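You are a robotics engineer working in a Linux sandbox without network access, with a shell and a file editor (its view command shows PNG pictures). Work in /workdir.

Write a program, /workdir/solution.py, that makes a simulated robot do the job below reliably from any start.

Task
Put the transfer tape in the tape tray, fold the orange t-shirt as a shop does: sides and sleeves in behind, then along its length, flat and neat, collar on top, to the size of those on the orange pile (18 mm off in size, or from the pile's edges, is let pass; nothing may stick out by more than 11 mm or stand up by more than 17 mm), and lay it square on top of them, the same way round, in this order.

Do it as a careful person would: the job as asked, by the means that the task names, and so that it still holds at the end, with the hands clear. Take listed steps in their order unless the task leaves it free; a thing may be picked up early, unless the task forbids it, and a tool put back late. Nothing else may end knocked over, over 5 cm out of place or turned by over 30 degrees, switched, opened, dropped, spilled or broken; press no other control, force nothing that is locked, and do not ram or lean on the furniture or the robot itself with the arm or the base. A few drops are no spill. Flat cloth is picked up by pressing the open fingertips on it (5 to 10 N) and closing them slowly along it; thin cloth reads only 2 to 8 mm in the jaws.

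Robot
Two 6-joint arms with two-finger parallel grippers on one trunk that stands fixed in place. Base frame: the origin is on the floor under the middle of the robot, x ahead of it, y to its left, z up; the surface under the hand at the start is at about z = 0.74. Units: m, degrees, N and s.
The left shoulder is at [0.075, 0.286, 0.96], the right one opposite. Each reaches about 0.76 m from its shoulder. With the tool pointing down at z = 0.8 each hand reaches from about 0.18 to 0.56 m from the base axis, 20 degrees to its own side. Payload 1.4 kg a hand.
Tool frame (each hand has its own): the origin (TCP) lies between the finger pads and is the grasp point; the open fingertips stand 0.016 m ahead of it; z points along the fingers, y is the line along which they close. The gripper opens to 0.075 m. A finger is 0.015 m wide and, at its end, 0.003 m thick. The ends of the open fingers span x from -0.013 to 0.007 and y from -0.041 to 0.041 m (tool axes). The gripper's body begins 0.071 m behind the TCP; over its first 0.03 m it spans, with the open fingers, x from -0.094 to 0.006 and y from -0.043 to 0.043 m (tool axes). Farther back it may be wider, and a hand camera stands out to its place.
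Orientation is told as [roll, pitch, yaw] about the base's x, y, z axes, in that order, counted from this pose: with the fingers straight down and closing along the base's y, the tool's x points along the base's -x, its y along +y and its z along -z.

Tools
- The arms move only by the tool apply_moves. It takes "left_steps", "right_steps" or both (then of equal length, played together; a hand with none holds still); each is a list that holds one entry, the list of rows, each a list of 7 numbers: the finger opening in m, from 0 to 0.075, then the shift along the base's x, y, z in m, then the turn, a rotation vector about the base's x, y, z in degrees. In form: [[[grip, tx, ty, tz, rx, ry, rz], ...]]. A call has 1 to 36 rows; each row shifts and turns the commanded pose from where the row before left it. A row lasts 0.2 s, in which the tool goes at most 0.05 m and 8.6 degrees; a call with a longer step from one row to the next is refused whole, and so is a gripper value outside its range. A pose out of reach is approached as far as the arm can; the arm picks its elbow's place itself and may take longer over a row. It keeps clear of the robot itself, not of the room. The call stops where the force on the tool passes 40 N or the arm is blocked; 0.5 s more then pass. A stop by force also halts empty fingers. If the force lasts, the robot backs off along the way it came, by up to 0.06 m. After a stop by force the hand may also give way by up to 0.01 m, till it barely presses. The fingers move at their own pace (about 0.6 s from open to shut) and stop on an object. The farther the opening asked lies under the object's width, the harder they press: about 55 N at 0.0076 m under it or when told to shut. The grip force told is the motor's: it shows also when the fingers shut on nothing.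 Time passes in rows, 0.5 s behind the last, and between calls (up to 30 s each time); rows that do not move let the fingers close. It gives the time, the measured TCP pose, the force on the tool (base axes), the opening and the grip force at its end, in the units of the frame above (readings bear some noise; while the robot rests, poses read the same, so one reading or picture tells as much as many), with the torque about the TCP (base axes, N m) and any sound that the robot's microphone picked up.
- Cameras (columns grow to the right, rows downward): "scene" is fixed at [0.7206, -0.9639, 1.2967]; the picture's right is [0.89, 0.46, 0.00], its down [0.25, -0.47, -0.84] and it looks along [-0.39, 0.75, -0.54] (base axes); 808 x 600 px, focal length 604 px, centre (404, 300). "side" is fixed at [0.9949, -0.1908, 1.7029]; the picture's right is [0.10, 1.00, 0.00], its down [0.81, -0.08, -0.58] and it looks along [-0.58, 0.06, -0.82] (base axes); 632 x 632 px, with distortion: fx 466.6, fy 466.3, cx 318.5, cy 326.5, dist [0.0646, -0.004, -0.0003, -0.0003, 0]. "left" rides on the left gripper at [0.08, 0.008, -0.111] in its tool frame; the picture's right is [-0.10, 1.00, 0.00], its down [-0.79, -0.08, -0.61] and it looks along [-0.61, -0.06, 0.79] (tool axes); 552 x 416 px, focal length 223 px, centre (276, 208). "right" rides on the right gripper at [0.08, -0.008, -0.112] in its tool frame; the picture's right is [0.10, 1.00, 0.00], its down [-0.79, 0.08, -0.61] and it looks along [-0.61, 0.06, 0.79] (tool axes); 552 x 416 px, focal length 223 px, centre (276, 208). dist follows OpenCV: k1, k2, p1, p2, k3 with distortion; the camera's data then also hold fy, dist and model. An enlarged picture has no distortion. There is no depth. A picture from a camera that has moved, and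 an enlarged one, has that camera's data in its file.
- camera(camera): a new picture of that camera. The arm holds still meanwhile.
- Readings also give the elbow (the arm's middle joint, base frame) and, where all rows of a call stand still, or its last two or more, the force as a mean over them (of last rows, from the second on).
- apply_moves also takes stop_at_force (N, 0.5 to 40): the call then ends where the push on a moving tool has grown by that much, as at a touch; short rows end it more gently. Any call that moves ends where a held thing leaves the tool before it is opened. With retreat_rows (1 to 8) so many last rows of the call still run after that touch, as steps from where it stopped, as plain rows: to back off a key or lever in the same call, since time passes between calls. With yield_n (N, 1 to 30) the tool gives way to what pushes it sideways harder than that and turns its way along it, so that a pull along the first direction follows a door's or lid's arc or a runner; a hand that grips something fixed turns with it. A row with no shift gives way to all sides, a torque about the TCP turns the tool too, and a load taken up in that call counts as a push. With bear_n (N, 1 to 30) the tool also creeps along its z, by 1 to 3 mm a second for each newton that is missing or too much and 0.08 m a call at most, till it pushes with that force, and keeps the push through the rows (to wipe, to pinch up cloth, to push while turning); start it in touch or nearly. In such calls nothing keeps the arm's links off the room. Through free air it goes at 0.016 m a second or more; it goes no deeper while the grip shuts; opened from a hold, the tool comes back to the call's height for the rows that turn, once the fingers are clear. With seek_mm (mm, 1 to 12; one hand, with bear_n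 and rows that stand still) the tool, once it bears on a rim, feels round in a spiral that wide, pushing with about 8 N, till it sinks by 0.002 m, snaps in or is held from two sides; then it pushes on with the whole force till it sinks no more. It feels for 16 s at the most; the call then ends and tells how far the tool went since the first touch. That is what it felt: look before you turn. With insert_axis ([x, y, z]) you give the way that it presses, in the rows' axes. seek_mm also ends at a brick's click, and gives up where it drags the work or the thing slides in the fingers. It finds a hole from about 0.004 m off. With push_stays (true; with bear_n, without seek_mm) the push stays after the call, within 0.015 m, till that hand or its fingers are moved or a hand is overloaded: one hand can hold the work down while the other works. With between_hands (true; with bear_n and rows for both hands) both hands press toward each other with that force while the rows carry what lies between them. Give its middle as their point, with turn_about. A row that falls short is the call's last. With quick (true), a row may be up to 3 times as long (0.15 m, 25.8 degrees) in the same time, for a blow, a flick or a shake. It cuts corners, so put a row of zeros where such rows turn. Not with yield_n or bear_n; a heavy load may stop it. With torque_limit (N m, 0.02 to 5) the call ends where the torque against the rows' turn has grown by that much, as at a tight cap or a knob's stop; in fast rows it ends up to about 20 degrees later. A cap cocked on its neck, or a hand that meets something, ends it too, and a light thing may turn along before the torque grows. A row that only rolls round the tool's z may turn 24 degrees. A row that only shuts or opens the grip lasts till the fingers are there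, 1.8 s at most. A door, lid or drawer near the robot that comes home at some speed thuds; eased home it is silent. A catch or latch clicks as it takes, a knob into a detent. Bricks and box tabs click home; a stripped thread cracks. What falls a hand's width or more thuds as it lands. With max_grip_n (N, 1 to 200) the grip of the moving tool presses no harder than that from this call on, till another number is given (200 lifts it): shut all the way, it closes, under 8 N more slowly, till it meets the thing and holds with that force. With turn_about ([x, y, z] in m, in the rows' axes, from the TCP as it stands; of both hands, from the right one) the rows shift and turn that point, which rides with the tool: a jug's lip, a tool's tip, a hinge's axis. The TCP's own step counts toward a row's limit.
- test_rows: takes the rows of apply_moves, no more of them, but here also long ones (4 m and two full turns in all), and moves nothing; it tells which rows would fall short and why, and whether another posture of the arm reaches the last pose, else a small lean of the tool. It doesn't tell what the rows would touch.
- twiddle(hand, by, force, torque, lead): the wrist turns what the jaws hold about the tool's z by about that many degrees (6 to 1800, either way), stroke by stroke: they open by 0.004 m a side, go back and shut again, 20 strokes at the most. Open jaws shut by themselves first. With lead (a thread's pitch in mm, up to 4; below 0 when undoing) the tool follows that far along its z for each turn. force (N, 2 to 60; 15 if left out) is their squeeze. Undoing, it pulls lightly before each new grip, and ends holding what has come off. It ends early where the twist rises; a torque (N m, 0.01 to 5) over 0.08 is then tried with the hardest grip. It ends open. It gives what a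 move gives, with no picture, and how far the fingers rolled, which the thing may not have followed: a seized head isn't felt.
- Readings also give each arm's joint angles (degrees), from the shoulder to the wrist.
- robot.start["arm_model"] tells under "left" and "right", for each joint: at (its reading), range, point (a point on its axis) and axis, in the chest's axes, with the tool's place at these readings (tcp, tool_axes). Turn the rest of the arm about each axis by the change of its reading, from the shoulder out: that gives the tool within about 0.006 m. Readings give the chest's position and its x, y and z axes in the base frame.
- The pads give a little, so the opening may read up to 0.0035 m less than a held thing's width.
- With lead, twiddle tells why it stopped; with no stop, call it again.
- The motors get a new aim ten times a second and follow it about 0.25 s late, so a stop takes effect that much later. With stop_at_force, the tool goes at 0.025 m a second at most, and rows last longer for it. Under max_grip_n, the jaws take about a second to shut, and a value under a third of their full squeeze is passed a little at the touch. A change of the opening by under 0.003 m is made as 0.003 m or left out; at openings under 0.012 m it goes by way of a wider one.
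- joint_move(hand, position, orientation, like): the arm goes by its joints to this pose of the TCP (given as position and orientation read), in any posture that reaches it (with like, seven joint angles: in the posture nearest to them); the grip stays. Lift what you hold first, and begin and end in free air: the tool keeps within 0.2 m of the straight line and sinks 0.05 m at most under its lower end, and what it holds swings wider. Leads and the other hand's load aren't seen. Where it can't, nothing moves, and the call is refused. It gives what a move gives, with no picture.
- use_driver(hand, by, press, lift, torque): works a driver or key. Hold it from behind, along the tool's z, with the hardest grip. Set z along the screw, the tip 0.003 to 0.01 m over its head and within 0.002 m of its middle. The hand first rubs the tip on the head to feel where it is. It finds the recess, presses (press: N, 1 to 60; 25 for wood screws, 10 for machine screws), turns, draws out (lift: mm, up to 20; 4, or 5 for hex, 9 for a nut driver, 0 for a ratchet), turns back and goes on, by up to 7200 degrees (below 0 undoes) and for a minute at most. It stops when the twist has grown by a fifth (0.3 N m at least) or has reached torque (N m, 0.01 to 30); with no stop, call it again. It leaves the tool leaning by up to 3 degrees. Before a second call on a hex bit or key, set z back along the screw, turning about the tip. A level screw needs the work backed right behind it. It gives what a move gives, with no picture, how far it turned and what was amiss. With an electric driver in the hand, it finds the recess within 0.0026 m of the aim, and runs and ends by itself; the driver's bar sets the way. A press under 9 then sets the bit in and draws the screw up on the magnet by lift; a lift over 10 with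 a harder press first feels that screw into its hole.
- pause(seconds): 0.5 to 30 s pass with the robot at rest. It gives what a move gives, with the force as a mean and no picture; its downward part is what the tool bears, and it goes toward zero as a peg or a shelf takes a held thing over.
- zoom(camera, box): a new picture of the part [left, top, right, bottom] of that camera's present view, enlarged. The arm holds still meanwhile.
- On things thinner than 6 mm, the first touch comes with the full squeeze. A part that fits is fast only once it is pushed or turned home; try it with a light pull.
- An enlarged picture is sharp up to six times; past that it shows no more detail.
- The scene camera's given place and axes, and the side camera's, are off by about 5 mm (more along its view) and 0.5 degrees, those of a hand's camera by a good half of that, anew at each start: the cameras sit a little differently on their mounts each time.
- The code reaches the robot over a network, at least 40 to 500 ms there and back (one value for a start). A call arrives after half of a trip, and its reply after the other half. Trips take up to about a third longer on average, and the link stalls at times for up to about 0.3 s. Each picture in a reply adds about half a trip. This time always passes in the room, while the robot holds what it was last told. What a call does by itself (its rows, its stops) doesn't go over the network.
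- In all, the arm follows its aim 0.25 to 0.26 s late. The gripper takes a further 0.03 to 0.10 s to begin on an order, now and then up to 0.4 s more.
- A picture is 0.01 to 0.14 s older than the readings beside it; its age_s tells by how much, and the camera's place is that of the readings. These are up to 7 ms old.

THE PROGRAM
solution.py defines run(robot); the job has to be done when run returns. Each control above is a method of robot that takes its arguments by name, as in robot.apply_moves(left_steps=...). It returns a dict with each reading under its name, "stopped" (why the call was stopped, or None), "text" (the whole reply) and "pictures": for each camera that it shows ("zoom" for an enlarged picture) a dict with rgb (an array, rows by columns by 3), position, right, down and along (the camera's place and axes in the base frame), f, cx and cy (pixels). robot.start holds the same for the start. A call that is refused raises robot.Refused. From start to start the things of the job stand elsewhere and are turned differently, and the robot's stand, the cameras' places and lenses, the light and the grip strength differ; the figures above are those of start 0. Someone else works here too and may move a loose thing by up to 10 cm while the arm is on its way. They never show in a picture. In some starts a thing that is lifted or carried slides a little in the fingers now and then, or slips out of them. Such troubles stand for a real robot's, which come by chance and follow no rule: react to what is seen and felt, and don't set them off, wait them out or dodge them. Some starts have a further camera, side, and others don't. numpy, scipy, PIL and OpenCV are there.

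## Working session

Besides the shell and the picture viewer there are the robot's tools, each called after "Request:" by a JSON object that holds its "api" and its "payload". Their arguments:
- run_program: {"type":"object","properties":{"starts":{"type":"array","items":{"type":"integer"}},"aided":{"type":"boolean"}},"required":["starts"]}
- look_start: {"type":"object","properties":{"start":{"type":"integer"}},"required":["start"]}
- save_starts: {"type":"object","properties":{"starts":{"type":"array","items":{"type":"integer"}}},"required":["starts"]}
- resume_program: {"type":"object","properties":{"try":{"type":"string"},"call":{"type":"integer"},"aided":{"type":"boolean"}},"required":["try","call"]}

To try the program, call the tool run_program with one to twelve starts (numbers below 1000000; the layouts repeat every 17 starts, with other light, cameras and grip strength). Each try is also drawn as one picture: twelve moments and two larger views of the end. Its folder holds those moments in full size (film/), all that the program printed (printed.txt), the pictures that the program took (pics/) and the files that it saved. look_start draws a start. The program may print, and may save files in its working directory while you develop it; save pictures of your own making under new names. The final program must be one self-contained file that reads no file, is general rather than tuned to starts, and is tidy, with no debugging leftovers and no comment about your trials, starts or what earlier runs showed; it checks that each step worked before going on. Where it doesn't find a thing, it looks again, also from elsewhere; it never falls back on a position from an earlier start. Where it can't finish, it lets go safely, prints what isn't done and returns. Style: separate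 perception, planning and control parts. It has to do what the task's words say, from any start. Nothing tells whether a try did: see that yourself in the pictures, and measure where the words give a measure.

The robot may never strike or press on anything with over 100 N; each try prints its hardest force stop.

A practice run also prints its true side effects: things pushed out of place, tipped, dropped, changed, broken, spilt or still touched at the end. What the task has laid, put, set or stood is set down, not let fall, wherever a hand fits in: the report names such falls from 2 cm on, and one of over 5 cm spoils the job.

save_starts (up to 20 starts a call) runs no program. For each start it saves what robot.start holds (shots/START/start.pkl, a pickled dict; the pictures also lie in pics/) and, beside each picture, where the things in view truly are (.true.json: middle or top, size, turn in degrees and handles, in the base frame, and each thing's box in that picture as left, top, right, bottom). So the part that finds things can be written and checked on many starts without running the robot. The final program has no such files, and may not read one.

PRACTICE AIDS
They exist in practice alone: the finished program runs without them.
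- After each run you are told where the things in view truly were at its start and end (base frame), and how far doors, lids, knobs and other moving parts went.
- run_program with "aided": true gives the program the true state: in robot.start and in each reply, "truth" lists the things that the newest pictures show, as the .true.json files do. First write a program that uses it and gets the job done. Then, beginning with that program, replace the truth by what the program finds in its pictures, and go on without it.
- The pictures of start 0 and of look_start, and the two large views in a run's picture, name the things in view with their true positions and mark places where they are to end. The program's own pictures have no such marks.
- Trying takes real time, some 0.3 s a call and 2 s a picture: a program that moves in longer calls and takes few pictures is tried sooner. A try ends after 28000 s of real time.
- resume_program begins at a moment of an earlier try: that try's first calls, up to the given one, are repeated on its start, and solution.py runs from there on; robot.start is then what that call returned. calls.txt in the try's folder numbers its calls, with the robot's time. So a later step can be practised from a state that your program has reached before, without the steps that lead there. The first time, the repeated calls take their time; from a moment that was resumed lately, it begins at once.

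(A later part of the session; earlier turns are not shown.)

```bash
mkdir -p /workdir/dev && cd /workdir/dev && cat > kin.py <<'EOF'
import numpy as np
from scipy.spatial.transform import Rotation as Rot
R0=np.diag([-1.,1.,-1.])
def rpy2R(o): return Rot.from_euler('xyz',o,degrees=True).as_matrix()@R0
def R2rpy(R): return Rot.from_matrix(R@R0).as_euler('xyz',degrees=True)
def rotv(v): return Rot.from_rotvec(v).as_matrix()
class Arm:
    def __init__(s,start,hand):
        m=start['arm_model'][hand]; idx=[0,1,3,4,5,6]
        C=np.array(start['chest axes']).T; c=np.array(start['chest position'])
        s.q0=np.radians(np.array(m['at'])[idx]); s.lim=np.radians(np.array(m['range'])[idx])
        s.p=np.array(m['point'])[idx]@C.T+c; s.a=np.array(m['axis'])[idx]@C.T
        s.a/=np.linalg.norm(s.a,axis=1)[:,None]
        s.t=C@np.array(m['tcp'])+c; s.R=Rot.from_matrix(C@np.array(m['tool_axes']).T).as_matrix()
    def fk(s,q,full=False):
        R=np.eye(3); t=np.zeros(3); P=[];A=[]
        for i in range(6):
            P.append(R@s.p[i]+t); A.append(R@s.a[i])
            Ri=rotv(s.a[i]*(q[i]-s.q0[i]))
            t=t+R@(s.p[i]-Ri@s.p[i]); R=R@Ri
        if full: return R@s.t+t,R@s.R,np.array(P),np.array(A)
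        return R@s.t+t,R@s.R
    def ik(s,p,R,q=None,n=60):
        q=s.q0.copy() if q is None else q.copy()
        for _ in range(n):
            t,Rc,P,A=s.fk(q,True)
            e=np.r_[p-t,0.2*Rot.from_matrix(R@Rc.T).as_rotvec()]
            if np.linalg.norm(e)<2e-4: break
            J=np.vstack([np.cross(A,t-P).T,0.2*A.T])
            dq=np.linalg.solve(J.T@J+1e-4*np.eye(6),J.T@e)
            dq*=min(1,0.4/np.abs(dq).max())
            q=np.clip(q+dq,s.lim[:,0],s.lim[:,1])
        return q,np.linalg.norm(e)
EOF
python3 -c "
from kin import *
import pickle
s=pickle.load(open('../shots/0/start.pkl','rb'))
a=Arm(s,'right')
for i in range(17):
    s2=pickle.load(open(f'../shots/{i}/start.pkl','rb'))
    q=np.radians(np.array(s2['right_joint angles'])[[0,1,3,4,5,6]])
    p,R=a.fk(q); print(np.round(p-s2['right_position'],4),np.round(R2rpy(R)-s2['right_orientation'],1))
p,R,P,A=a.fk(np.radians([0,0,90,0,90,0]),True); print(np.round(P,4),np.round(A,3),p,R2rpy(R))
for z in [0.755,0.85,0.95,1.05,1.15,1.25]:
  out=[]
  for pitch in [20,0,-15,-30,-45,-60,-90]:
    ok=[]
    for r in np.arange(0.05,0.8,0.01):
        q,e=a.ik(np.array([0.06+r,-0.3,z]),rpy2R([0,pitch,0]),np.radians([0,20,80,70,90,0]))
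        if e<1e-3: ok.append(r)
    out.append('%d:%.2f-%.2f'%(pitch,min(ok),max(ok)) if ok else '%d:-'%pitch)
  print(z,out)
"

```

```text
[-0.0001 -0.0001  0.0001] [-0.  0. -0.]
[ 0.0002 -0.     -0.0003] [ 0.  0. -0.]
[ 0.0001  0.     -0.0001] [ 0.1 -0.  -0. ]
[-0.0001  0.0002 -0.0003] [ 0.1  0.1 -0. ]
[-0.      0.0002 -0.    ] [-0.   0.1 -0. ]
[-0.0001 -0.0002 -0.0003] [ 0. -0. -0.]
[ 0.0004 -0.0001 -0.0001] [ 0.  -0.1 -0.1]
[ 0.0001 -0.0001 -0.    ] [-0.  0. -0.]
[0.     0.     0.0001] [-0.1 -0.  -0.1]
[0.0002 0.0001 0.    ] [ 0.1 -0.  -0.1]
[-0.0001  0.0002 -0.0002] [ 0.  0. -0.]
[ 0.0003  0.     -0.0002] [ 0.  -0.1 -0.1]
[-0.0001  0.0001  0.0002] [-0. -0. -0.]
[ 0.0002 -0.     -0.    ] [-0.  0. -0.]
[ 0.0001  0.0004 -0.    ] [ 0.1  0.1 -0. ]
[ 0.     -0.0003 -0.    ] [-0.  0. -0.]
[-0.0001 -0.0004  0.0003] [-0.1  0.  -0.1]
[[ 0.06   -0.3     0.919 ]
 [ 0.0801 -0.3     0.9599]
 [ 0.0801 -0.3     1.2239]
 [ 0.325  -0.3     1.2839]
 [ 0.399  -0.3001  1.3235]
 [ 0.4343 -0.3     1.284 ]] [[ 0.  0.  1.]
 [ 0.  1.  0.]
 [ 0.  1.  0.]
 [ 0.  1. -0.]
 [-0.  0. -1.]
 [ 1. -0. -0.]] [ 0.56534123 -0.30003812  1.23988791] [ 27.1337375  -89.9945586  -27.13552486]
0.755 ['20:0.05-0.40', '0:0.06-0.49', '-15:0.12-0.55', '-30:0.19-0.61', '-45:0.25-0.67', '-60:0.32-0.72', '-90:0.58-0.75']
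0.85 ['20:0.05-0.37', '0:0.05-0.47', '-15:0.05-0.53', '-30:0.07-0.60', '-45:0.14-0.66', '-60:0.28-0.72', '-90:0.53-0.77']
0.95 ['20:0.05-0.26', '0:0.05-0.41', '-15:0.05-0.50', '-30:0.05-0.57', '-45:0.07-0.64', '-60:0.16-0.70', '-90:0.34-0.77']
1.05 ['20:-', '0:-', '-15:0.12-0.41', '-30:0.08-0.50', '-45:0.05-0.58', '-60:0.05-0.66', '-90:0.22-0.76']
1.15 ['20:-', '0:-', '-15:-', '-30:0.21-0.36', '-45:0.11-0.49', '-60:0.05-0.58', '-90:0.11-0.72']
1.25 ['20:-', '0:-', '-15:-', '-30:-', '-45:-', '-60:0.13-0.46', '-90:0.05-0.65']
```

```bash
cd /workdir; cat > solution.py <<'EOF'
import numpy as np, time, pickle
from scipy.spatial.transform import Rotation as Rot
def show(r,tag):
    print(tag, r['text'].replace('\n',' | ')[:1500], '| stopped', r['stopped'], list(r['pictures']), flush=True)
def run(robot):
    t0=time.time()
    print(dir(robot))
    r=robot.zoom(camera='scene',box=[100,330,380,540]); show(r,'zoom')
    r=robot.zoom(camera='scene',box=[330,200,530,380]); 
    r=robot.zoom(camera='left',box=[80,20,260,150]); 
    print(time.time()-t0)
    s=robot.start
    p=np.array(s['right_position']); tgt=np.array([0.33,-0.2,0.80])
    n=12
    d=(tgt-p)
    rows=[[0.05,d[0]/n,d[1]/n,0,0,0,0]]*n+[[0.05,0,0,d[2]/8,0,0,0]]*8
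    r=robot.apply_moves(right_steps=[rows]); show(r,'move'); print(time.time()-t0)
    r=robot.apply_moves(right_steps=[[[0.05,0,0,0,0,0,0]]*3]); show(r,'still'); print(time.time()-t0)
    r=robot.apply_moves(right_steps=[[[0.05,0,0,-0.03,0,0,0]]]); show(r,'down'); print(time.time()-t0)
    r=robot.camera(camera='right')
    r=robot.apply_moves(right_steps=[[[0.05,0,0,0,0,0,0]]*10],bear_n=7); show(r,'bear'); print(time.time()-t0)
    r=robot.camera(camera='right')
    r=robot.apply_moves(right_steps=[[[g,0,0,0,0,0,0] for g in np.linspace(0.045,0,10)]+[[0]*7]*2],bear_n=7); show(r,'close'); print(time.time()-t0)
    r=robot.camera(camera='right')
    r=robot.zoom(camera='scene',box=[300,200,560,400]); 
    r=robot.apply_moves(right_steps=[[[0,0,0,0.01,0,0,0]]*6]); show(r,'lift'); print(time.time()-t0)
    r=robot.zoom(camera='scene',box=[300,150,660,420]); 
    r=robot.apply_moves(right_steps=[[[0,0,0,0.015,0,0,0]]*10]); show(r,'lift'); print(time.time()-t0)
    r=robot.camera(camera='right')
    r=robot.camera(camera='scene')
    r=robot.camera(camera='side')
    print(r.get('truth'))
    print(time.time()-t0)
EOF
```

```text
(no output)
```

Request:
{"api": "run_program", "payload": {"starts": [0], "aided": true}}

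```text
start 0: the program ran to its end; ended at 26 s after 18 calls; force stops 0; side effects: camp tee is still touched; picture: runs/002_start0/film.png
truly, at the start (base frame, m): transfer tape middle [0.602, -0.542, 0.75], turned -166.0 degrees; tape tray top [0.5, 0.3, 0.744], turned -90.0 degrees; orange t-shirt middle [0.42, -0.09, 0.742], its own corners (two of the hem, then the upper outer ends) [[0.691, -0.255, 0.742], [0.667, 0.109, 0.743], [0.276, 0.176, 0.743], [0.311, -0.372, 0.743]], the middle of its top edge [0.196, -0.104, 0.742], 100% lying open; folded orange t-shirt middle [0.277, -0.566, 0.771], turned -91.0 degrees; folded orange t-shirt middle [0.275, -0.576, 0.75], turned -94.0 degrees; tape tray middle [0.5, 0.3, 0.754], turned -90.0 degrees
truly, at the end (base frame, m): transfer tape middle [0.602, -0.542, 0.75], turned -166.0 degrees; tape tray top [0.5, 0.3, 0.744], turned -90.0 degrees; orange t-shirt middle [0.378, -0.146, 0.808], its own corners (two of the hem, then the upper outer ends) [[0.525, -0.31, 0.742], [0.572, 0.029, 0.743], [0.203, 0.006, 0.741], [0.335, -0.198, 0.786]], the middle of its top edge [0.272, -0.231, 0.823], 54% lying open; tape tray middle [0.5, 0.3, 0.754], turned -90.0 degrees; folded orange t-shirt middle [0.277, -0.566, 0.771], turned -91.0 degrees; folded orange t-shirt middle [0.275, -0.576, 0.75], turned -94.0 degrees
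er_force: 0.0 | left_joint angles: [43.4, 16.0, 0.0, 86.0, 79.1, 90.5, 43.4] | left_elbow: [0.127, 0.2359, 1.214] | right_position: [0.3291, -0.1992, 0.8055] | right_orientation: [-0.3, 0.3, -0.2] | right_force: [-0.4, 0.1, -1.1] | right_torque: [0.01, -0.04, 0.03] | right_finger_gap: 0.0043 | right_gripper_force: 9.2 | right_joint angles: [18.0, 24.8, 0.0, 116.7, 38.9, 90.2, 18.1] | right_elbow: [0.1841, -0.2601, 1.2001] | right joints allow a turn about the tool's z of: [100.0, -140.0] | chest position: [0.0001, -0.0, 0.9599] | chest axes: [[1.0, 0.0, 0.0], [0.0, 1.0, 0.0], [0.0, 0.0, 1.0]] | stopped None []
67.13534188270569
lift t: 25.5 | left_position: [0.2643, 0.0673, 0.9817] | left_orientation: [1.1, 0.5, 0.0] | left_force: [0.1, 0.4, 0.2] | left_torque: [-0.01, -0.01, 0.0] | left_finger_gap: 0.075 | left_gripper_force: 0.2 | left_joint angles: [43.4, 16.0, 0.0, 86.0, 79.1, 90.5, 43.4] | left_elbow: [0.127, 0.2359, 1.214] | right_position: [0.3296, -0.199, 0.9546] | right_orientation: [-0.4, 0.5, -0.2] | right_force: [-0.4, 0.5, -1.9] | right_torque: [0.06, -0.04, 0.02] | right_finger_gap: 0.0043 | right_gripper_force: 8.8 | right_joint angles: [17.9, 13.3, 0.0, 95.6, 71.7, 90.2, 18.1] | right_elbow: [0.137, -0.275, 1.2171] | right joints allow a turn about the tool's z of: [100.0, -140.0] | chest position: [0.0001, -0.0, 0.9599] | chest axes: [[1.0, 0.0, 0.0], [0.0, 1.0, 0.0], [0.0, 0.0, 1.0]] | stopped None []
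78.77239227294922
[{'name': 'transfer tape', 'centre': [0.602, -0.542, 0.75], 'size': [0.052, 0.049, 0.02], 'yaw': -166.0, 'tilt': 0, 'foot_top_z': [0.74, 0.76]}, {'name': 'tape tray', 'top': [0.5, 0.3, 0.744], 'size': [0.116, 0.096], 'yaw': -90.0}, {'name': 'orange t-shirt', 'centre': [0.378, -0.146, 0.808], 'corners': [[0.525, -0.31, 0.742], [0.572, 0.029, 0.743], [0.208, 0.018, 0.742], [0.231, -0.226, 0.779]], 'top_z': 0.957, 'own_corners': [[0.525, -0.31, 0.742], [0.572, 0.029, 0.743], [0.203, 0.006, 0.741], [0.334, -0.197, 0.786]], 'lies_open': 0.54, 'neck': [0.271, -0.231, 0.823]}, {'name': 'tape tray', 'centre': [0.5, 0.3, 0.754], 'size': [0.13, 0.11, 0.028], 'yaw': -90.0, 'tilt': 0, 'foot_top_z': [0.74, 0.768]}, {'name': 'folded orange t-shirt', 'centre': [0.277, -0.566, 0.771], 'size': [0.215, 0.244, 0.021], 'yaw': -91.0, 'tilt': 0, 'foot_top_z': [0.761, 0.781]}, {'name': 'folded orange t-shirt', 'centre': [0.275, -0.576, 0.75], 'size': [0.215, 0.244, 0.021], 'yaw': -94.0, 'tilt': 0, 'foot_top_z': [0.738, 0.762]}]
84.25816297531128
```

```bash
cd /workdir; ls runs runs/002_start0 runs/002_start0/*/; cat runs/002_start0/calls.txt; sed -e 's/left_[a-z_ ]*: [^|]*|//g' -e 's/chest [a-z]*: [^|]*|//g' runs/002_start0/printed.txt | cut -c1-900
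```

```text
runs:
002_start0

runs/002_start0:
calls.txt
film
film.png
pics
printed.txt
solution.py

runs/002_start0/film/:
00_0s.png
01_5s.png
02_5s.png
03_11s.png
04_11s.png
05_20s.png
06_20s.png
07_26s.png
08_26s.png
09_26s.png
10_26s.png
11_26s.png

runs/002_start0/pics/:
000_left.json
000_left.png
000_right.json
000_right.png
000_scene.json
000_scene.png
000_side.json
000_side.png
001_zoom.json
001_zoom.png
002_zoom.json
002_zoom.png
003_zoom.json
003_zoom.png
008_right.json
008_right.png
011_right.json
011_right.png
014_right.json
014_right.png
015_zoom.json
015_zoom.png
017_zoom.json
017_zoom.png
020_right.json
020_right.png
021_scene.json
021_scene.png
022_side.json
022_side.png
1 0.1 s zoom
2 0.4 s zoom
3 0.7 s zoom
4 5.5 s apply_moves
5 6.8 s apply_moves
6 7.6 s apply_moves
7 7.8 s camera
8 10.5 s apply_moves
9 10.7 s camera
10 20.2 s apply_moves
11 20.4 s camera
12 20.6 s zoom
13 22.6 s apply_moves
14 22.8 s zoom
15 25.5 s apply_moves
16 25.7 s camera
17 25.9 s camera
18 26.2 s camera
['Refused', '__class__', '__delattr__', '__dict__', '__dir__', '__doc__', '__eq__', '__firstlineno__', '__format__', '__ge__', '__getattr__', '__getattribute__', '__getstate__', '__gt__', '__hash__', '__init__', '__init_subclass__', '__le__', '__lt__', '__module__', '__ne__', '__new__', '__reduce__', '__reduce_ex__', '__repr__', '__setattr__', '__sizeof__', '__static_attributes__', '__str__', '__subclasshook__', '__weakref__', '_answer', '_n', 'start']
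zoom 2.86 times; it has an f, cx and cy of its own | stopped None ['zoom']
2.8893208503723145
move t: 5.5 |         right_position: [0.3313, -0.1973, 0.8019] | right_orientation: [0.3, -0.1, -0.1] | right_force: [0.5, -0.1, 0.3] | right_torque: [0.01, 0.02, 0.04] | right_finger_gap: 0.05 | right_gripper_force: 0.0 | right_joint angles: [17.9, 25.3, 0.0, 116.7, 37.8, 89.8, 18.0] | right_elbow: [0.1859, -0.259, 1.1991] | right joints allow a turn about the tool's z of: [100.0, -140.0] |   stopped None []
5.712442874908447
still t: 6.8 |          right_position: [0.3313, -0.1975, 0.802] | right_orientation: [0.3, -0.1, -0.1] | right_force: [0.8, -0.6, 0.2] | right_mean force: [-0.07, 0.01, 0.44] | right_torque: [0.03, 0.02, 0.02] | right_finger_gap: 0.05 | right_gripper_force: 0.0 | right_joint angles: [17.9, 25.3, 0.0, 116.7, 37.8, 89.8, 18.0] | right_elbow: [0.1859, -0.259, 1.1991] | right joints allow a turn about the tool's z of: [100.0, -140.0] |   stopped None []
7.318048715591431
down t: 7.6 |         right_position: [0.3303, -0.1977, 0.7707] | right_orientation: [0.2, 0.1, -0.1] | right_force: [0.2, 0.0, 1.3] | right_torque: [0.02, 0.04, -0.02] | right_finger_gap: 0.05 | right_gripper_force: 0.0 | right_joint angles: [17.9, 30.0, 0.0, 118.6, 31.5, 89.8, 18.0] | right_elbow: [0.2038, -0.253, 1.189] | right joints allow a turn about the tool's z of: [100.0, -140.0] |   stopped None []
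7.782029628753662
bear t: 10.5 |          right_position: [0.3316, -0.197, 0.7577] | right_orientation: [0.2, -0.1, -0.1] | right_force: [-0.6, -0.2, 8.2] | right_mean force: [-0.12, -0.21, 4.18] | right_torque: [-0.08, 0.02, 0.03] | right_finger_gap: 0.05 | right_gripper_force: 0.0 | right_joint angles: [17.9, 32.1, 0.0, 119.1, 28.7, 89.8, 18.0] | right_elbow: [0.212, -0.2511, 1.184] | right joints allow a turn about the tool's z of: [100.0, -140.0] |   stopped None []
15.58597183227539
close t: 20.2 |          right_position: [0.332, -0.1981, 0.7578] | right_orientation: [0.1, 0.1, -0.2] | right_force: [0.5, 0.4, 8.8] | right_mean force: [0.04, -0.19, 8.12] | right_torque: [0.0, 0.0, 0.01] | right_finger_gap: 0.0043 | right_gripper_force: 9.6 | right_joint angles: [17.8, 32.3, 0.0, 118.7, 29.1, 89.9, 18.0] | right_elbow: [0.2132, -0.2509, 1.183] | right joints allow a turn about the tool's z of: [100.0, -140.0] |   stopped None []
55.25306725502014
lift t: 22.6 |         right_position: [0.3291, -0.1992, 0.8055] | right_orientation: [-0.3, 0.3, -0.2] | right_force: [-0.4, 0.1, -1.1] | right_torque: [0.01, -0.04, 0.03] | right_finger_gap: 0.0043 | right_gripper_force: 9.2 | right_joint angles: [18.0, 24.8, 0.0, 116.7, 38.9, 90.2, 18.1] | right_elbow: [0.1841, -0.2601, 1.2001] | right joints allow a turn about the tool's z of: [100.0, -140.0] |   stopped None []
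67.13534188270569
lift t: 25.5 |         right_position: [0.3296, -0.199, 0.9546] | right_orientation: [-0.4, 0.5, -0.2] | right_force: [-0.4, 0.5, -1.9] | right_torque: [0.06, -0.04, 0.02] | right_finger_gap: 0.0043 | right_gripper_force: 8.8 | right_joint angles: [17.9, 13.3, 0.0, 95.6, 71.7, 90.2, 18.1] | right_elbow: [0.137, -0.275, 1.2171] | right joints allow a turn about the tool's z of: [100.0, -140.0] |   stopped None []
78.77239227294922
[{'name': 'transfer tape', 'centre': [0.602, -0.542, 0.75], 'size': [0.052, 0.049, 0.02], 'yaw': -166.0, 'tilt': 0, 'foot_top_z': [0.74, 0.76]}, {'name': 'tape tray', 'top': [0.5, 0.3, 0.744], 'size': [0.116, 0.096], 'yaw': -90.0}, {'name': 'orange t-shirt', 'centre': [0.378, -0.146, 0.808], 'corners': [[0.525, -0.31, 0.742], [0.572, 0.029, 0.743], [0.208, 0.018, 0.742], [0.231, -0.226, 0.779]], 'top_z': 0.957, 'own_corners': [[0.525, -0.31, 0.742], [0.572, 0.029, 0.743], [0.203, 0.006, 0.741], [0.334, -0.197, 0.786]], 'lies_open': 0.54, 'neck': [0.271, -0.231, 0.823]}, {'name': 'tape tray', 'centre': [0.5, 0.3, 0.754], 'size': [0.13, 0.11, 0.028], 'yaw': -90.0, 'tilt': 0, 'foot_top_z': [0.74, 0.768]}, {'name': 'folded orange t-shirt', 'centre': [0.277, -0.566, 0.771], 'size': [0.215, 0.244, 0.021], 'yaw': -91.0, 'tilt': 0, 'foot_top_z': [0.761, 0.781]}, {'name': 'folded orange t-shirt',
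84.25816297531128
```

View /workdir/runs/002_start0/film.png

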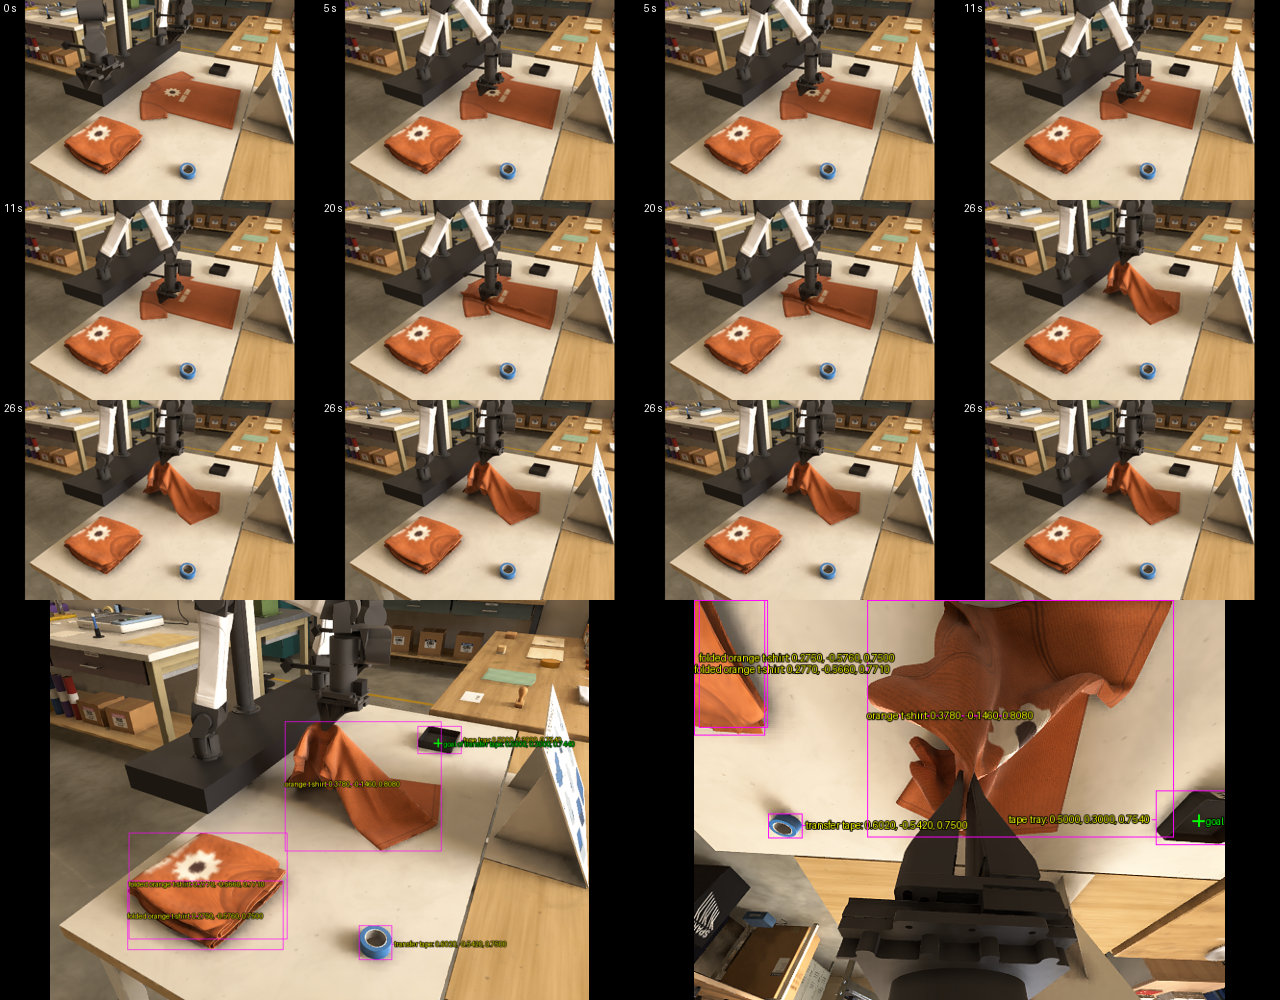

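```bash
cd /workdir; cat > dev/mont.py <<'EOF'
import sys, cv2, numpy as np, os
def mont(files,out,cols=3,w=600):
    ims=[]
    for f in files:
        im=cv2.imread(f) if isinstance(f,str) else f
        h=int(w*0.75); s=min(w/im.shape[1],h/im.shape[0])
        im=cv2.resize(im,None,fx=s,fy=s,interpolation=cv2.INTER_AREA if s<1 else cv2.INTER_CUBIC)
        c=np.zeros((h,w,3),np.uint8); c[:min(h,im.shape[0]),:min(w,im.shape[1])]=im[:h,:w]
        if isinstance(f,str): cv2.putText(c,os.path.basename(f)[:-4],(4,16),0,0.55,(0,255,0),2)
        ims.append(c)
    while len(ims)%cols: ims.append(ims[0]*0)
    cv2.imwrite(out,np.vstack([np.hstack(ims[i:i+cols]) for i in range(0,len(ims),cols)]))
if __name__=='__main__':
    mont(sys.argv[3:],'/workdir/tmp/m.png',int(sys.argv[1]),int(sys.argv[2]))
EOF
cd runs/002_start0/pics; python3 /workdir/dev/mont.py 3 640 001_zoom.png 002_zoom.png 003_zoom.png 008_right.png 011_right.png 014_right.png 015_zoom.png 017_zoom.png 022_side.png
```

```text
(no output)
```

View /workdir/tmp/m.png

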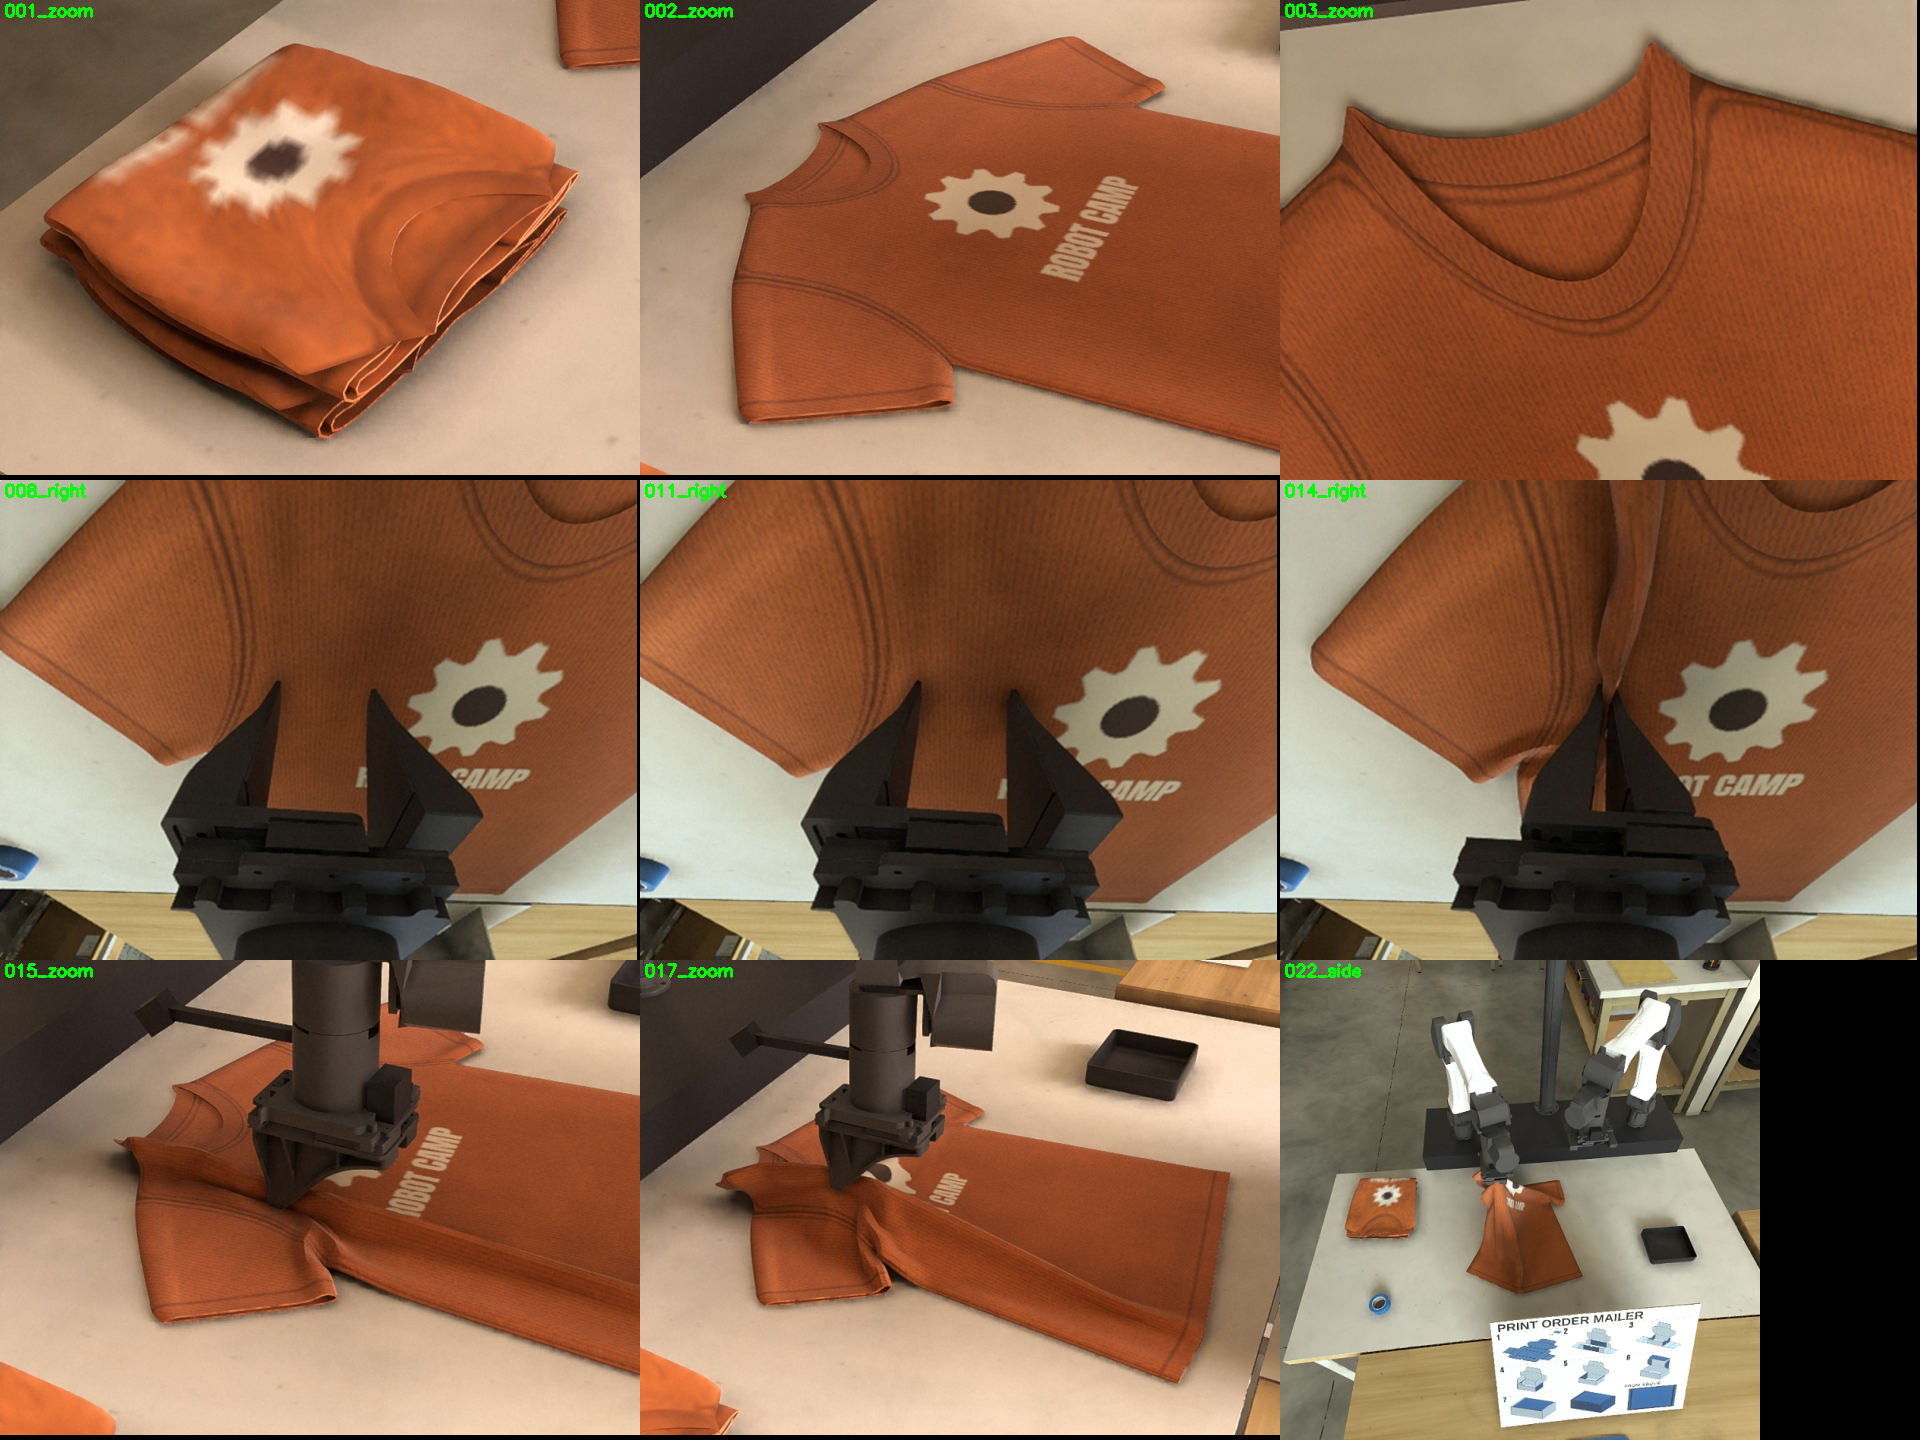

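```bash
cd /workdir/dev; cat > vis.py <<'EOF'
import numpy as np, cv2, json, pickle
def loadpic(path):
    p=json.load(open(path[:-4]+'.json')); p['rgb']=cv2.imread(path)[:,:,::-1].copy(); return p
def proj(p,X):
    X=np.asarray(X,float)-np.array(p['position'])
    z=X@np.array(p['along']); x=X@np.array(p['right'])/z; y=X@np.array(p['down'])/z
    if 'dist' in p and p['dist'] is not None:
        k1,k2,p1,p2,k3=p['dist']; r=x*x+y*y; g=1+r*(k1+r*(k2+r*k3))
        x,y=x*g+2*p1*x*y+p2*(r+2*x*x),y*g+p1*(r+2*y*y)+2*p2*x*y
    u=p['f']*x+p['cx']; v=p.get('fy',p['f'])*y+p['cy']
    return np.where(z>0,u,-1e4),np.where(z>0,v,-1e4)
def ortho(p,z=0.742,box=(0.05,0.85,-0.8,0.7),res=0.002):
    xs=np.arange(box[0],box[1],res); ys=np.arange(box[2],box[3],res)
    X=np.stack(np.broadcast_arrays(xs[:,None],ys[None,:],z),-1)
    u,v=proj(p,X)
    return cv2.remap(p['rgb'],u.astype('f4')-.5,v.astype('f4')-.5,cv2.INTER_LINEAR)
def topx(q,box=(0.05,0.85,-0.8,0.7),res=0.002): return (int(round((q[1]-box[2])/res)),int(round((q[0]-box[0])/res)))
EOF
python3 -c "
from vis import *
rows=[]
for i in [0,3,8]:
    s=pickle.load(open(f'../shots/{i}/start.pkl','rb'))
    T=json.load(open(f'../shots/{i}/pics/000_left.true.json'))['things']+json.load(open(f'../shots/{i}/pics/000_scene.true.json'))['things']
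    r=[]
    for c in ['scene','left','right']:
        o=ortho(s['pictures'][c],res=0.0024)[:,:,::-1].copy()
        for t in T:
            for q in (t['corners']+[t['neck']] if 'corners' in t else [t.get('centre',t.get('top'))]):
                cv2.circle(o,topx(q,res=0.0024),3,(0,255,0),-1)
        r.append(o)
    rows.append(np.hstack(r))
cv2.imwrite('../tmp/m.png',np.vstack(rows))
"
```

```text
(no output)
```

View /workdir/tmp/m.png

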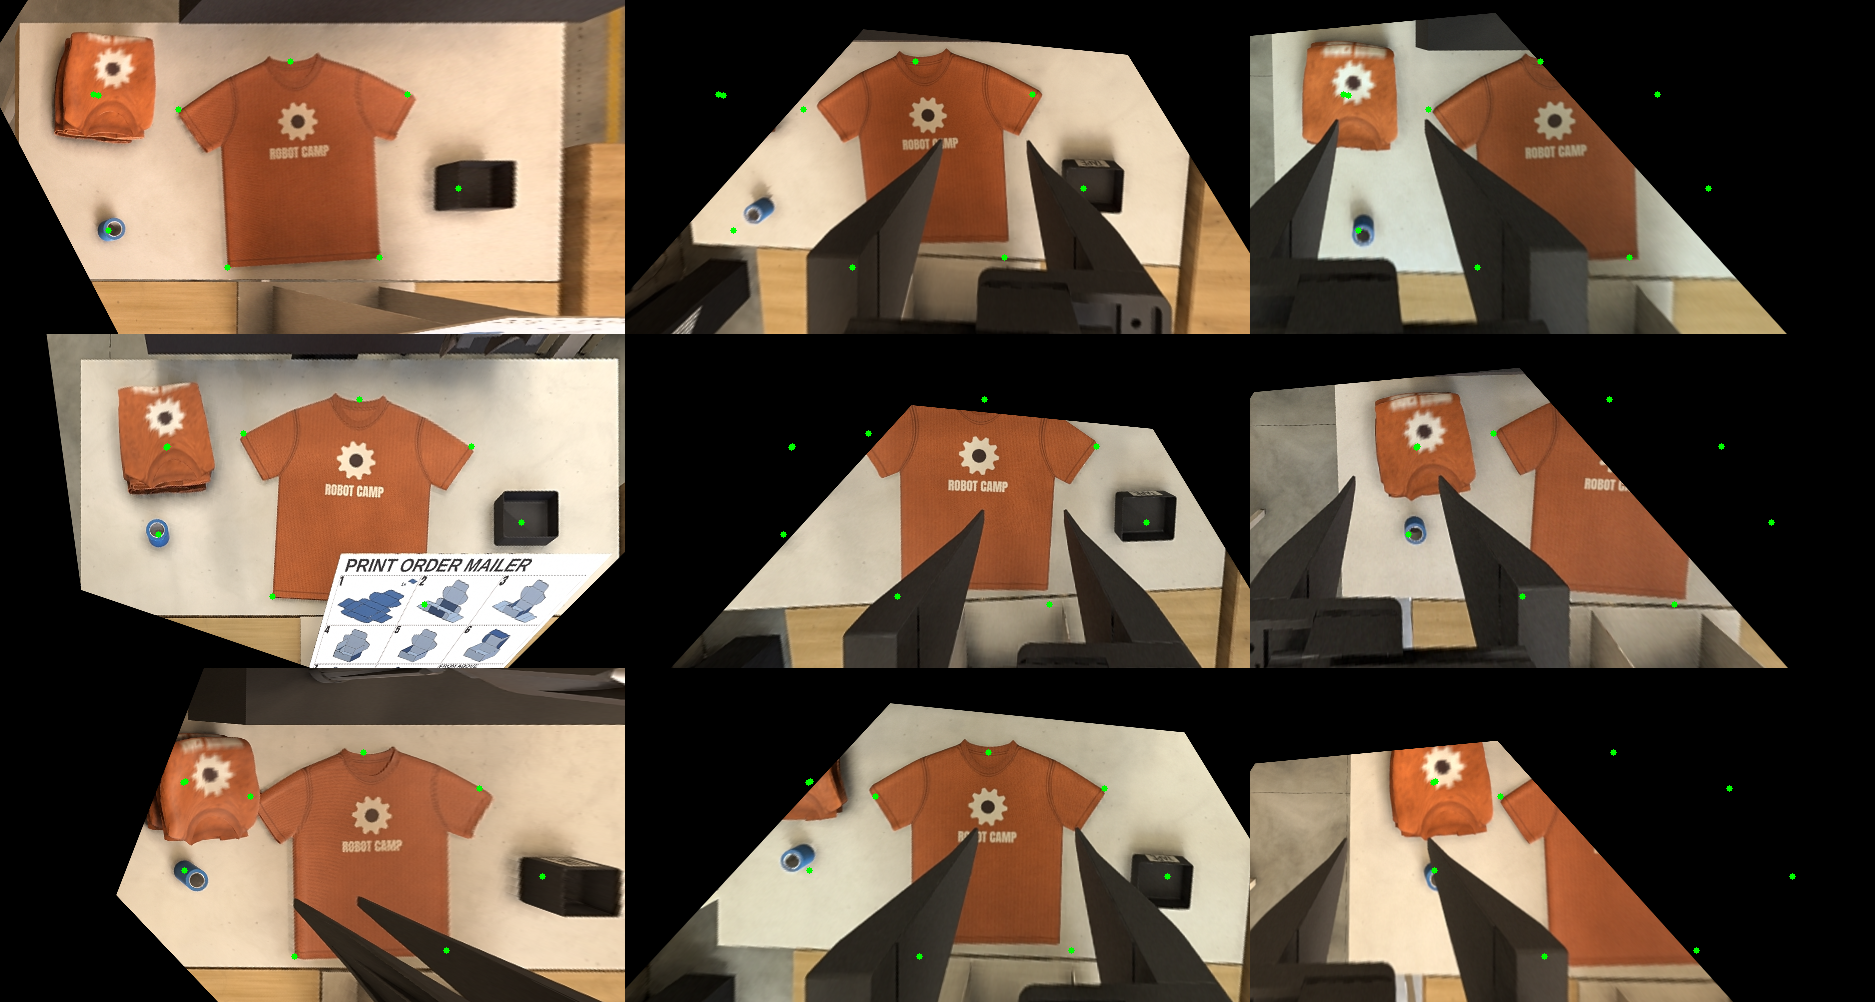

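```bash
cd /workdir/dev; cat > core.py <<'EOF'
import numpy as np, time, cv2
from scipy.spatial.transform import Rotation as Rot, Slerp

HANDS = ('left', 'right')
UP = np.array([0., 0., 1.])
DOWN_POSE = np.diag([-1., 1., -1.])
TIP = 0.016
TABLE = 0.74

def unit(v):
    v = np.asarray(v, float)
    return v / np.linalg.norm(v)

def turn(axis, degrees):
    return Rot.from_rotvec(unit(axis) * np.radians(degrees)).as_matrix()

def rodrigues(a, t):
    K = np.array([[0, -a[2], a[1]], [a[2], 0, -a[0]], [-a[1], a[0], 0]])
    return np.eye(3) + np.sin(t) * K + (1 - np.cos(t)) * K @ K

def tool(yaw=0., pitch=0., roll=0.):
    """yaw about z; pitch>0: fingers point ahead (about closing axis); roll about the heading"""
    return turn(UP, yaw) @ turn([1, 0, 0], roll) @ turn([0, 1, 0], -pitch) @ DOWN_POSE

class Arm:
    def __init__(s, start, hand, model):
        m = model[hand]; idx = [0, 1, 3, 4, 5, 6]
        C = np.array(start['chest axes']).T; c = np.array(start['chest position'])
        s.q0 = np.radians(np.array(m['at'])[idx]); s.lim = np.radians(np.array(m['range'])[idx])
        s.p = np.array(m['point'])[idx] @ C.T + c; s.a = np.array(m['axis'])[idx] @ C.T
        s.a /= np.linalg.norm(s.a, axis=1)[:, None]
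        s.t = C @ np.array(m['tcp']) + c; s.R = Rot.from_matrix(C @ np.array(m['tool_axes']).T).as_matrix()
        s.base = s.p[0]
    def fk(s, q):
        R = np.eye(3); t = np.zeros(3); P = []; A = []
        for i in range(6):
            P.append(R @ s.p[i] + t); A.append(R @ s.a[i])
            Ri = rodrigues(s.a[i], q[i] - s.q0[i])
            t = t + R @ (s.p[i] - Ri @ s.p[i]); R = R @ Ri
        return R @ s.t + t, R @ s.R, np.array(P), np.array(A)
    def ik(s, p, R, q=None, margin=True):
        if q is None:
            d = p - 0.166 * R[:, 2] - 0.044 * R[:, 0] - s.base
            az = np.arctan2(d[1], d[0])
            q = np.radians([0, 35, 90, 50, 90, 0.]); q[0] = az * s.a[0][2]
        lo, hi = s.lim[:, 0].copy(), s.lim[:, 1].copy()
        if margin:
            lo += np.radians([3, 3, 0, 3, 3, 4]); hi -= np.radians([3, 3, 3, 3, 3, 4]); lo[2] = np.radians(34)
        for _ in range(40):
            t, Rc, P, A = s.fk(q)
            e = np.r_[p - t, 0.2 * Rot.from_matrix(R @ Rc.T).as_rotvec()]
            if np.linalg.norm(e) < 3e-4: return q
            J = np.vstack([np.cross(A, t - P).T, 0.2 * A.T])
            dq = np.linalg.solve(J.T @ J + 1e-4 * np.eye(6), J.T @ e)
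            q = np.clip(q + dq * min(1, 0.5 / np.abs(dq).max()), lo, hi)
        return None
    def reaches(s, poses):
        q = None
        for p, R in poses:
            q = s.ik(p, R, q)
            if q is None: return False
        return True

def pose_of(r, h):
    return np.array(r[h + '_position']), Rot.from_euler('xyz', r[h + '_orientation'], degrees=True).as_matrix() @ DOWN_POSE

def tcp(tip, R):
    return np.asarray(tip, float) - TIP * R[:, 2], R

class Motion:
    def __init__(s, robot):
        s.robot = robot; s.last = robot.start
        if 'left_position' not in s.last: s.last = robot.pause(seconds=0.5)
        model = robot.start.get('arm_model')
        st = robot.start
        if model is None:
            import pickle; st = pickle.load(open('/workdir/shots/0/start.pkl', 'rb')); model = st['arm_model']
        s.arm = {h: Arm(st, h, model) for h in HANDS}
        s.grip = {h: (s.last[h + '_finger_gap'] if s.last[h + '_gripper_force'] < 2 else 0.) for h in HANDS}
        s.t0 = time.time()
    def pose(s, h): return pose_of(s.last, h)
    def tip(s, h):
        p, R = s.pose(h); return p + TIP * R[:, 2]
    def send(s, rows, **kw):
        n = len(next(iter(rows.values())))
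        for i in range(0, n, 36):
            s.last = s.robot.apply_moves(**{h + '_steps': [[[float(x) for x in row] for row in r[i:i + 36]]] for h, r in rows.items()}, **kw)
            for h, r in rows.items(): s.grip[h] = r[i:i + 36][-1][0]
            if s.last['stopped']:
                print('STOPPED', s.last['stopped'], s.last['text'][-300:]); break
        return s.last
    def go(s, paths, speed=0.15, grip=None, spin=35, origin=None, **kw):
        grip = {**s.grip, **(grip or {})}
        cur = {h: (origin or {}).get(h) or s.pose(h) for h in paths}
        rows = {h: [] for h in paths}
        m = max(len(p) for p in paths.values())
        for k in range(m):
            tg = {h: p[min(k, len(p) - 1)] for h, p in paths.items()}
            d = {h: (tg[h][0] - cur[h][0], Rot.from_matrix(tg[h][1] @ cur[h][1].T).as_rotvec(degrees=True)) for h in paths}
            sp = speed[k] if np.ndim(speed) else speed
            n = max(1, int(np.ceil(max(max(np.linalg.norm(a) / sp, np.linalg.norm(b) / spin) for a, b in d.values()) / 0.2)))
            for h in paths: rows[h] += [[grip[h], *(d[h][0] / n), *(d[h][1] / n)]] * n
            cur = tg
        return s.send(rows, **kw)
    def say(s, tag, hands=HANDS):
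        r = s.last
        print('%-10s t=%.1f rt=%.0f' % (tag, r['t'], time.time() - s.t0), *['| %s tip %s o %s F %s gap %.4f gf %.1f' % (h[0], np.round(s.tip(h), 4).tolist(), r[h + '_orientation'], r[h + '_force'], r[h + '_finger_gap'], r[h + '_gripper_force']) for h in hands], flush=True)
EOF
python3 -c "
from core import *
import pickle
st=pickle.load(open('../shots/0/start.pkl','rb'))
A={h:Arm(st,h,st['arm_model']) for h in HANDS}
print('far hand right, fold side right; max x of tip; path: lift .18 inward .18')
for roll in [0,30]:
  for y in [-0.25,-0.2,-0.15,-0.1,-0.05,0,0.05]:
    out=[]
    for pitch in [0,20,30,40]:
        R=tool(0,pitch); best=0
        for x in np.arange(0.4,0.75,0.01):
            if A['right'].reaches([tcp([x,y,0.742],R),tcp([x,y+0.18,0.92],R),tcp([x,y-0.03,0.75],tool(0,pitch,roll))]): best=x
        b2=max([0]+[x for x in np.arange(0.4,0.75,0.01) if A['right'].reaches([tcp([x,y,0.742],R)])])
        out.append('%d: %.2f (%.2f)'%(pitch,best,b2))
    ok=[x for x in np.arange(0.2,0.5,0.01) if A['left'].reaches([tcp([x,y,0.742],tool()),tcp([x,y+0.18,0.92],tool()),tcp([x,y-0.03,0.75],tool(0,0,roll))])]
    print(roll,y,out,'near',(round(min(ok),2),round(max(ok),2)) if ok else None)
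print(tool(0,0,30)[:,2],tool(0,30,0)[:,2])
"
```

```text
far hand right, fold side right; max x of tip; path: lift .18 inward .18
0 -0.25 ['0: 0.41 (0.54)', '20: 0.52 (0.63)', '30: 0.57 (0.67)', '40: 0.62 (0.71)'] near None
0 -0.2 ['0: 0.00 (0.53)', '20: 0.49 (0.62)', '30: 0.54 (0.66)', '40: 0.59 (0.71)'] near None
0 -0.15 ['0: 0.00 (0.52)', '20: 0.45 (0.61)', '30: 0.50 (0.65)', '40: 0.56 (0.69)'] near (np.float64(0.2), np.float64(0.23))
0 -0.1 ['0: 0.00 (0.50)', '20: 0.00 (0.59)', '30: 0.45 (0.63)', '40: 0.51 (0.68)'] near (np.float64(0.2), np.float64(0.31))
0 -0.05 ['0: 0.00 (0.47)', '20: 0.00 (0.57)', '30: 0.00 (0.61)', '40: 0.43 (0.65)'] near (np.float64(0.2), np.float64(0.38))
0 0 ['0: 0.00 (0.44)', '20: 0.00 (0.54)', '30: 0.00 (0.58)', '40: 0.00 (0.62)'] near (np.float64(0.2), np.float64(0.42))
0 0.05 ['0: 0.00 (0.41)', '20: 0.00 (0.50)', '30: 0.00 (0.54)', '40: 0.00 (0.59)'] near (np.float64(0.2), np.float64(0.46))
30 -0.25 ['0: 0.41 (0.54)', '20: 0.52 (0.63)', '30: 0.57 (0.67)', '40: 0.62 (0.71)'] near None
30 -0.2 ['0: 0.00 (0.53)', '20: 0.49 (0.62)', '30: 0.54 (0.66)', '40: 0.59 (0.71)'] near None
30 -0.15 ['0: 0.00 (0.52)', '20: 0.45 (0.61)', '30: 0.50 (0.65)', '40: 0.56 (0.69)'] near None
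30 -0.1 ['0: 0.00 (0.50)', '20: 0.00 (0.59)', '30: 0.45 (0.63)', '40: 0.51 (0.68)'] near None
30 -0.05 ['0: 0.00 (0.47)', '20: 0.00 (0.57)', '30: 0.00 (0.61)', '40: 0.43 (0.65)'] near None
30 0 ['0: 0.00 (0.44)', '20: 0.00 (0.54)', '30: 0.00 (0.58)', '40: 0.00 (0.62)'] near (np.float64(0.2), np.float64(0.23))
30 0.05 ['0: 0.00 (0.41)', '20: 0.00 (0.50)', '30: 0.00 (0.54)', '40: 0.00 (0.59)'] near (np.float64(0.2), np.float64(0.32))
[ 0.         0.5       -0.8660254] [ 0.5        0.        -0.8660254]
```

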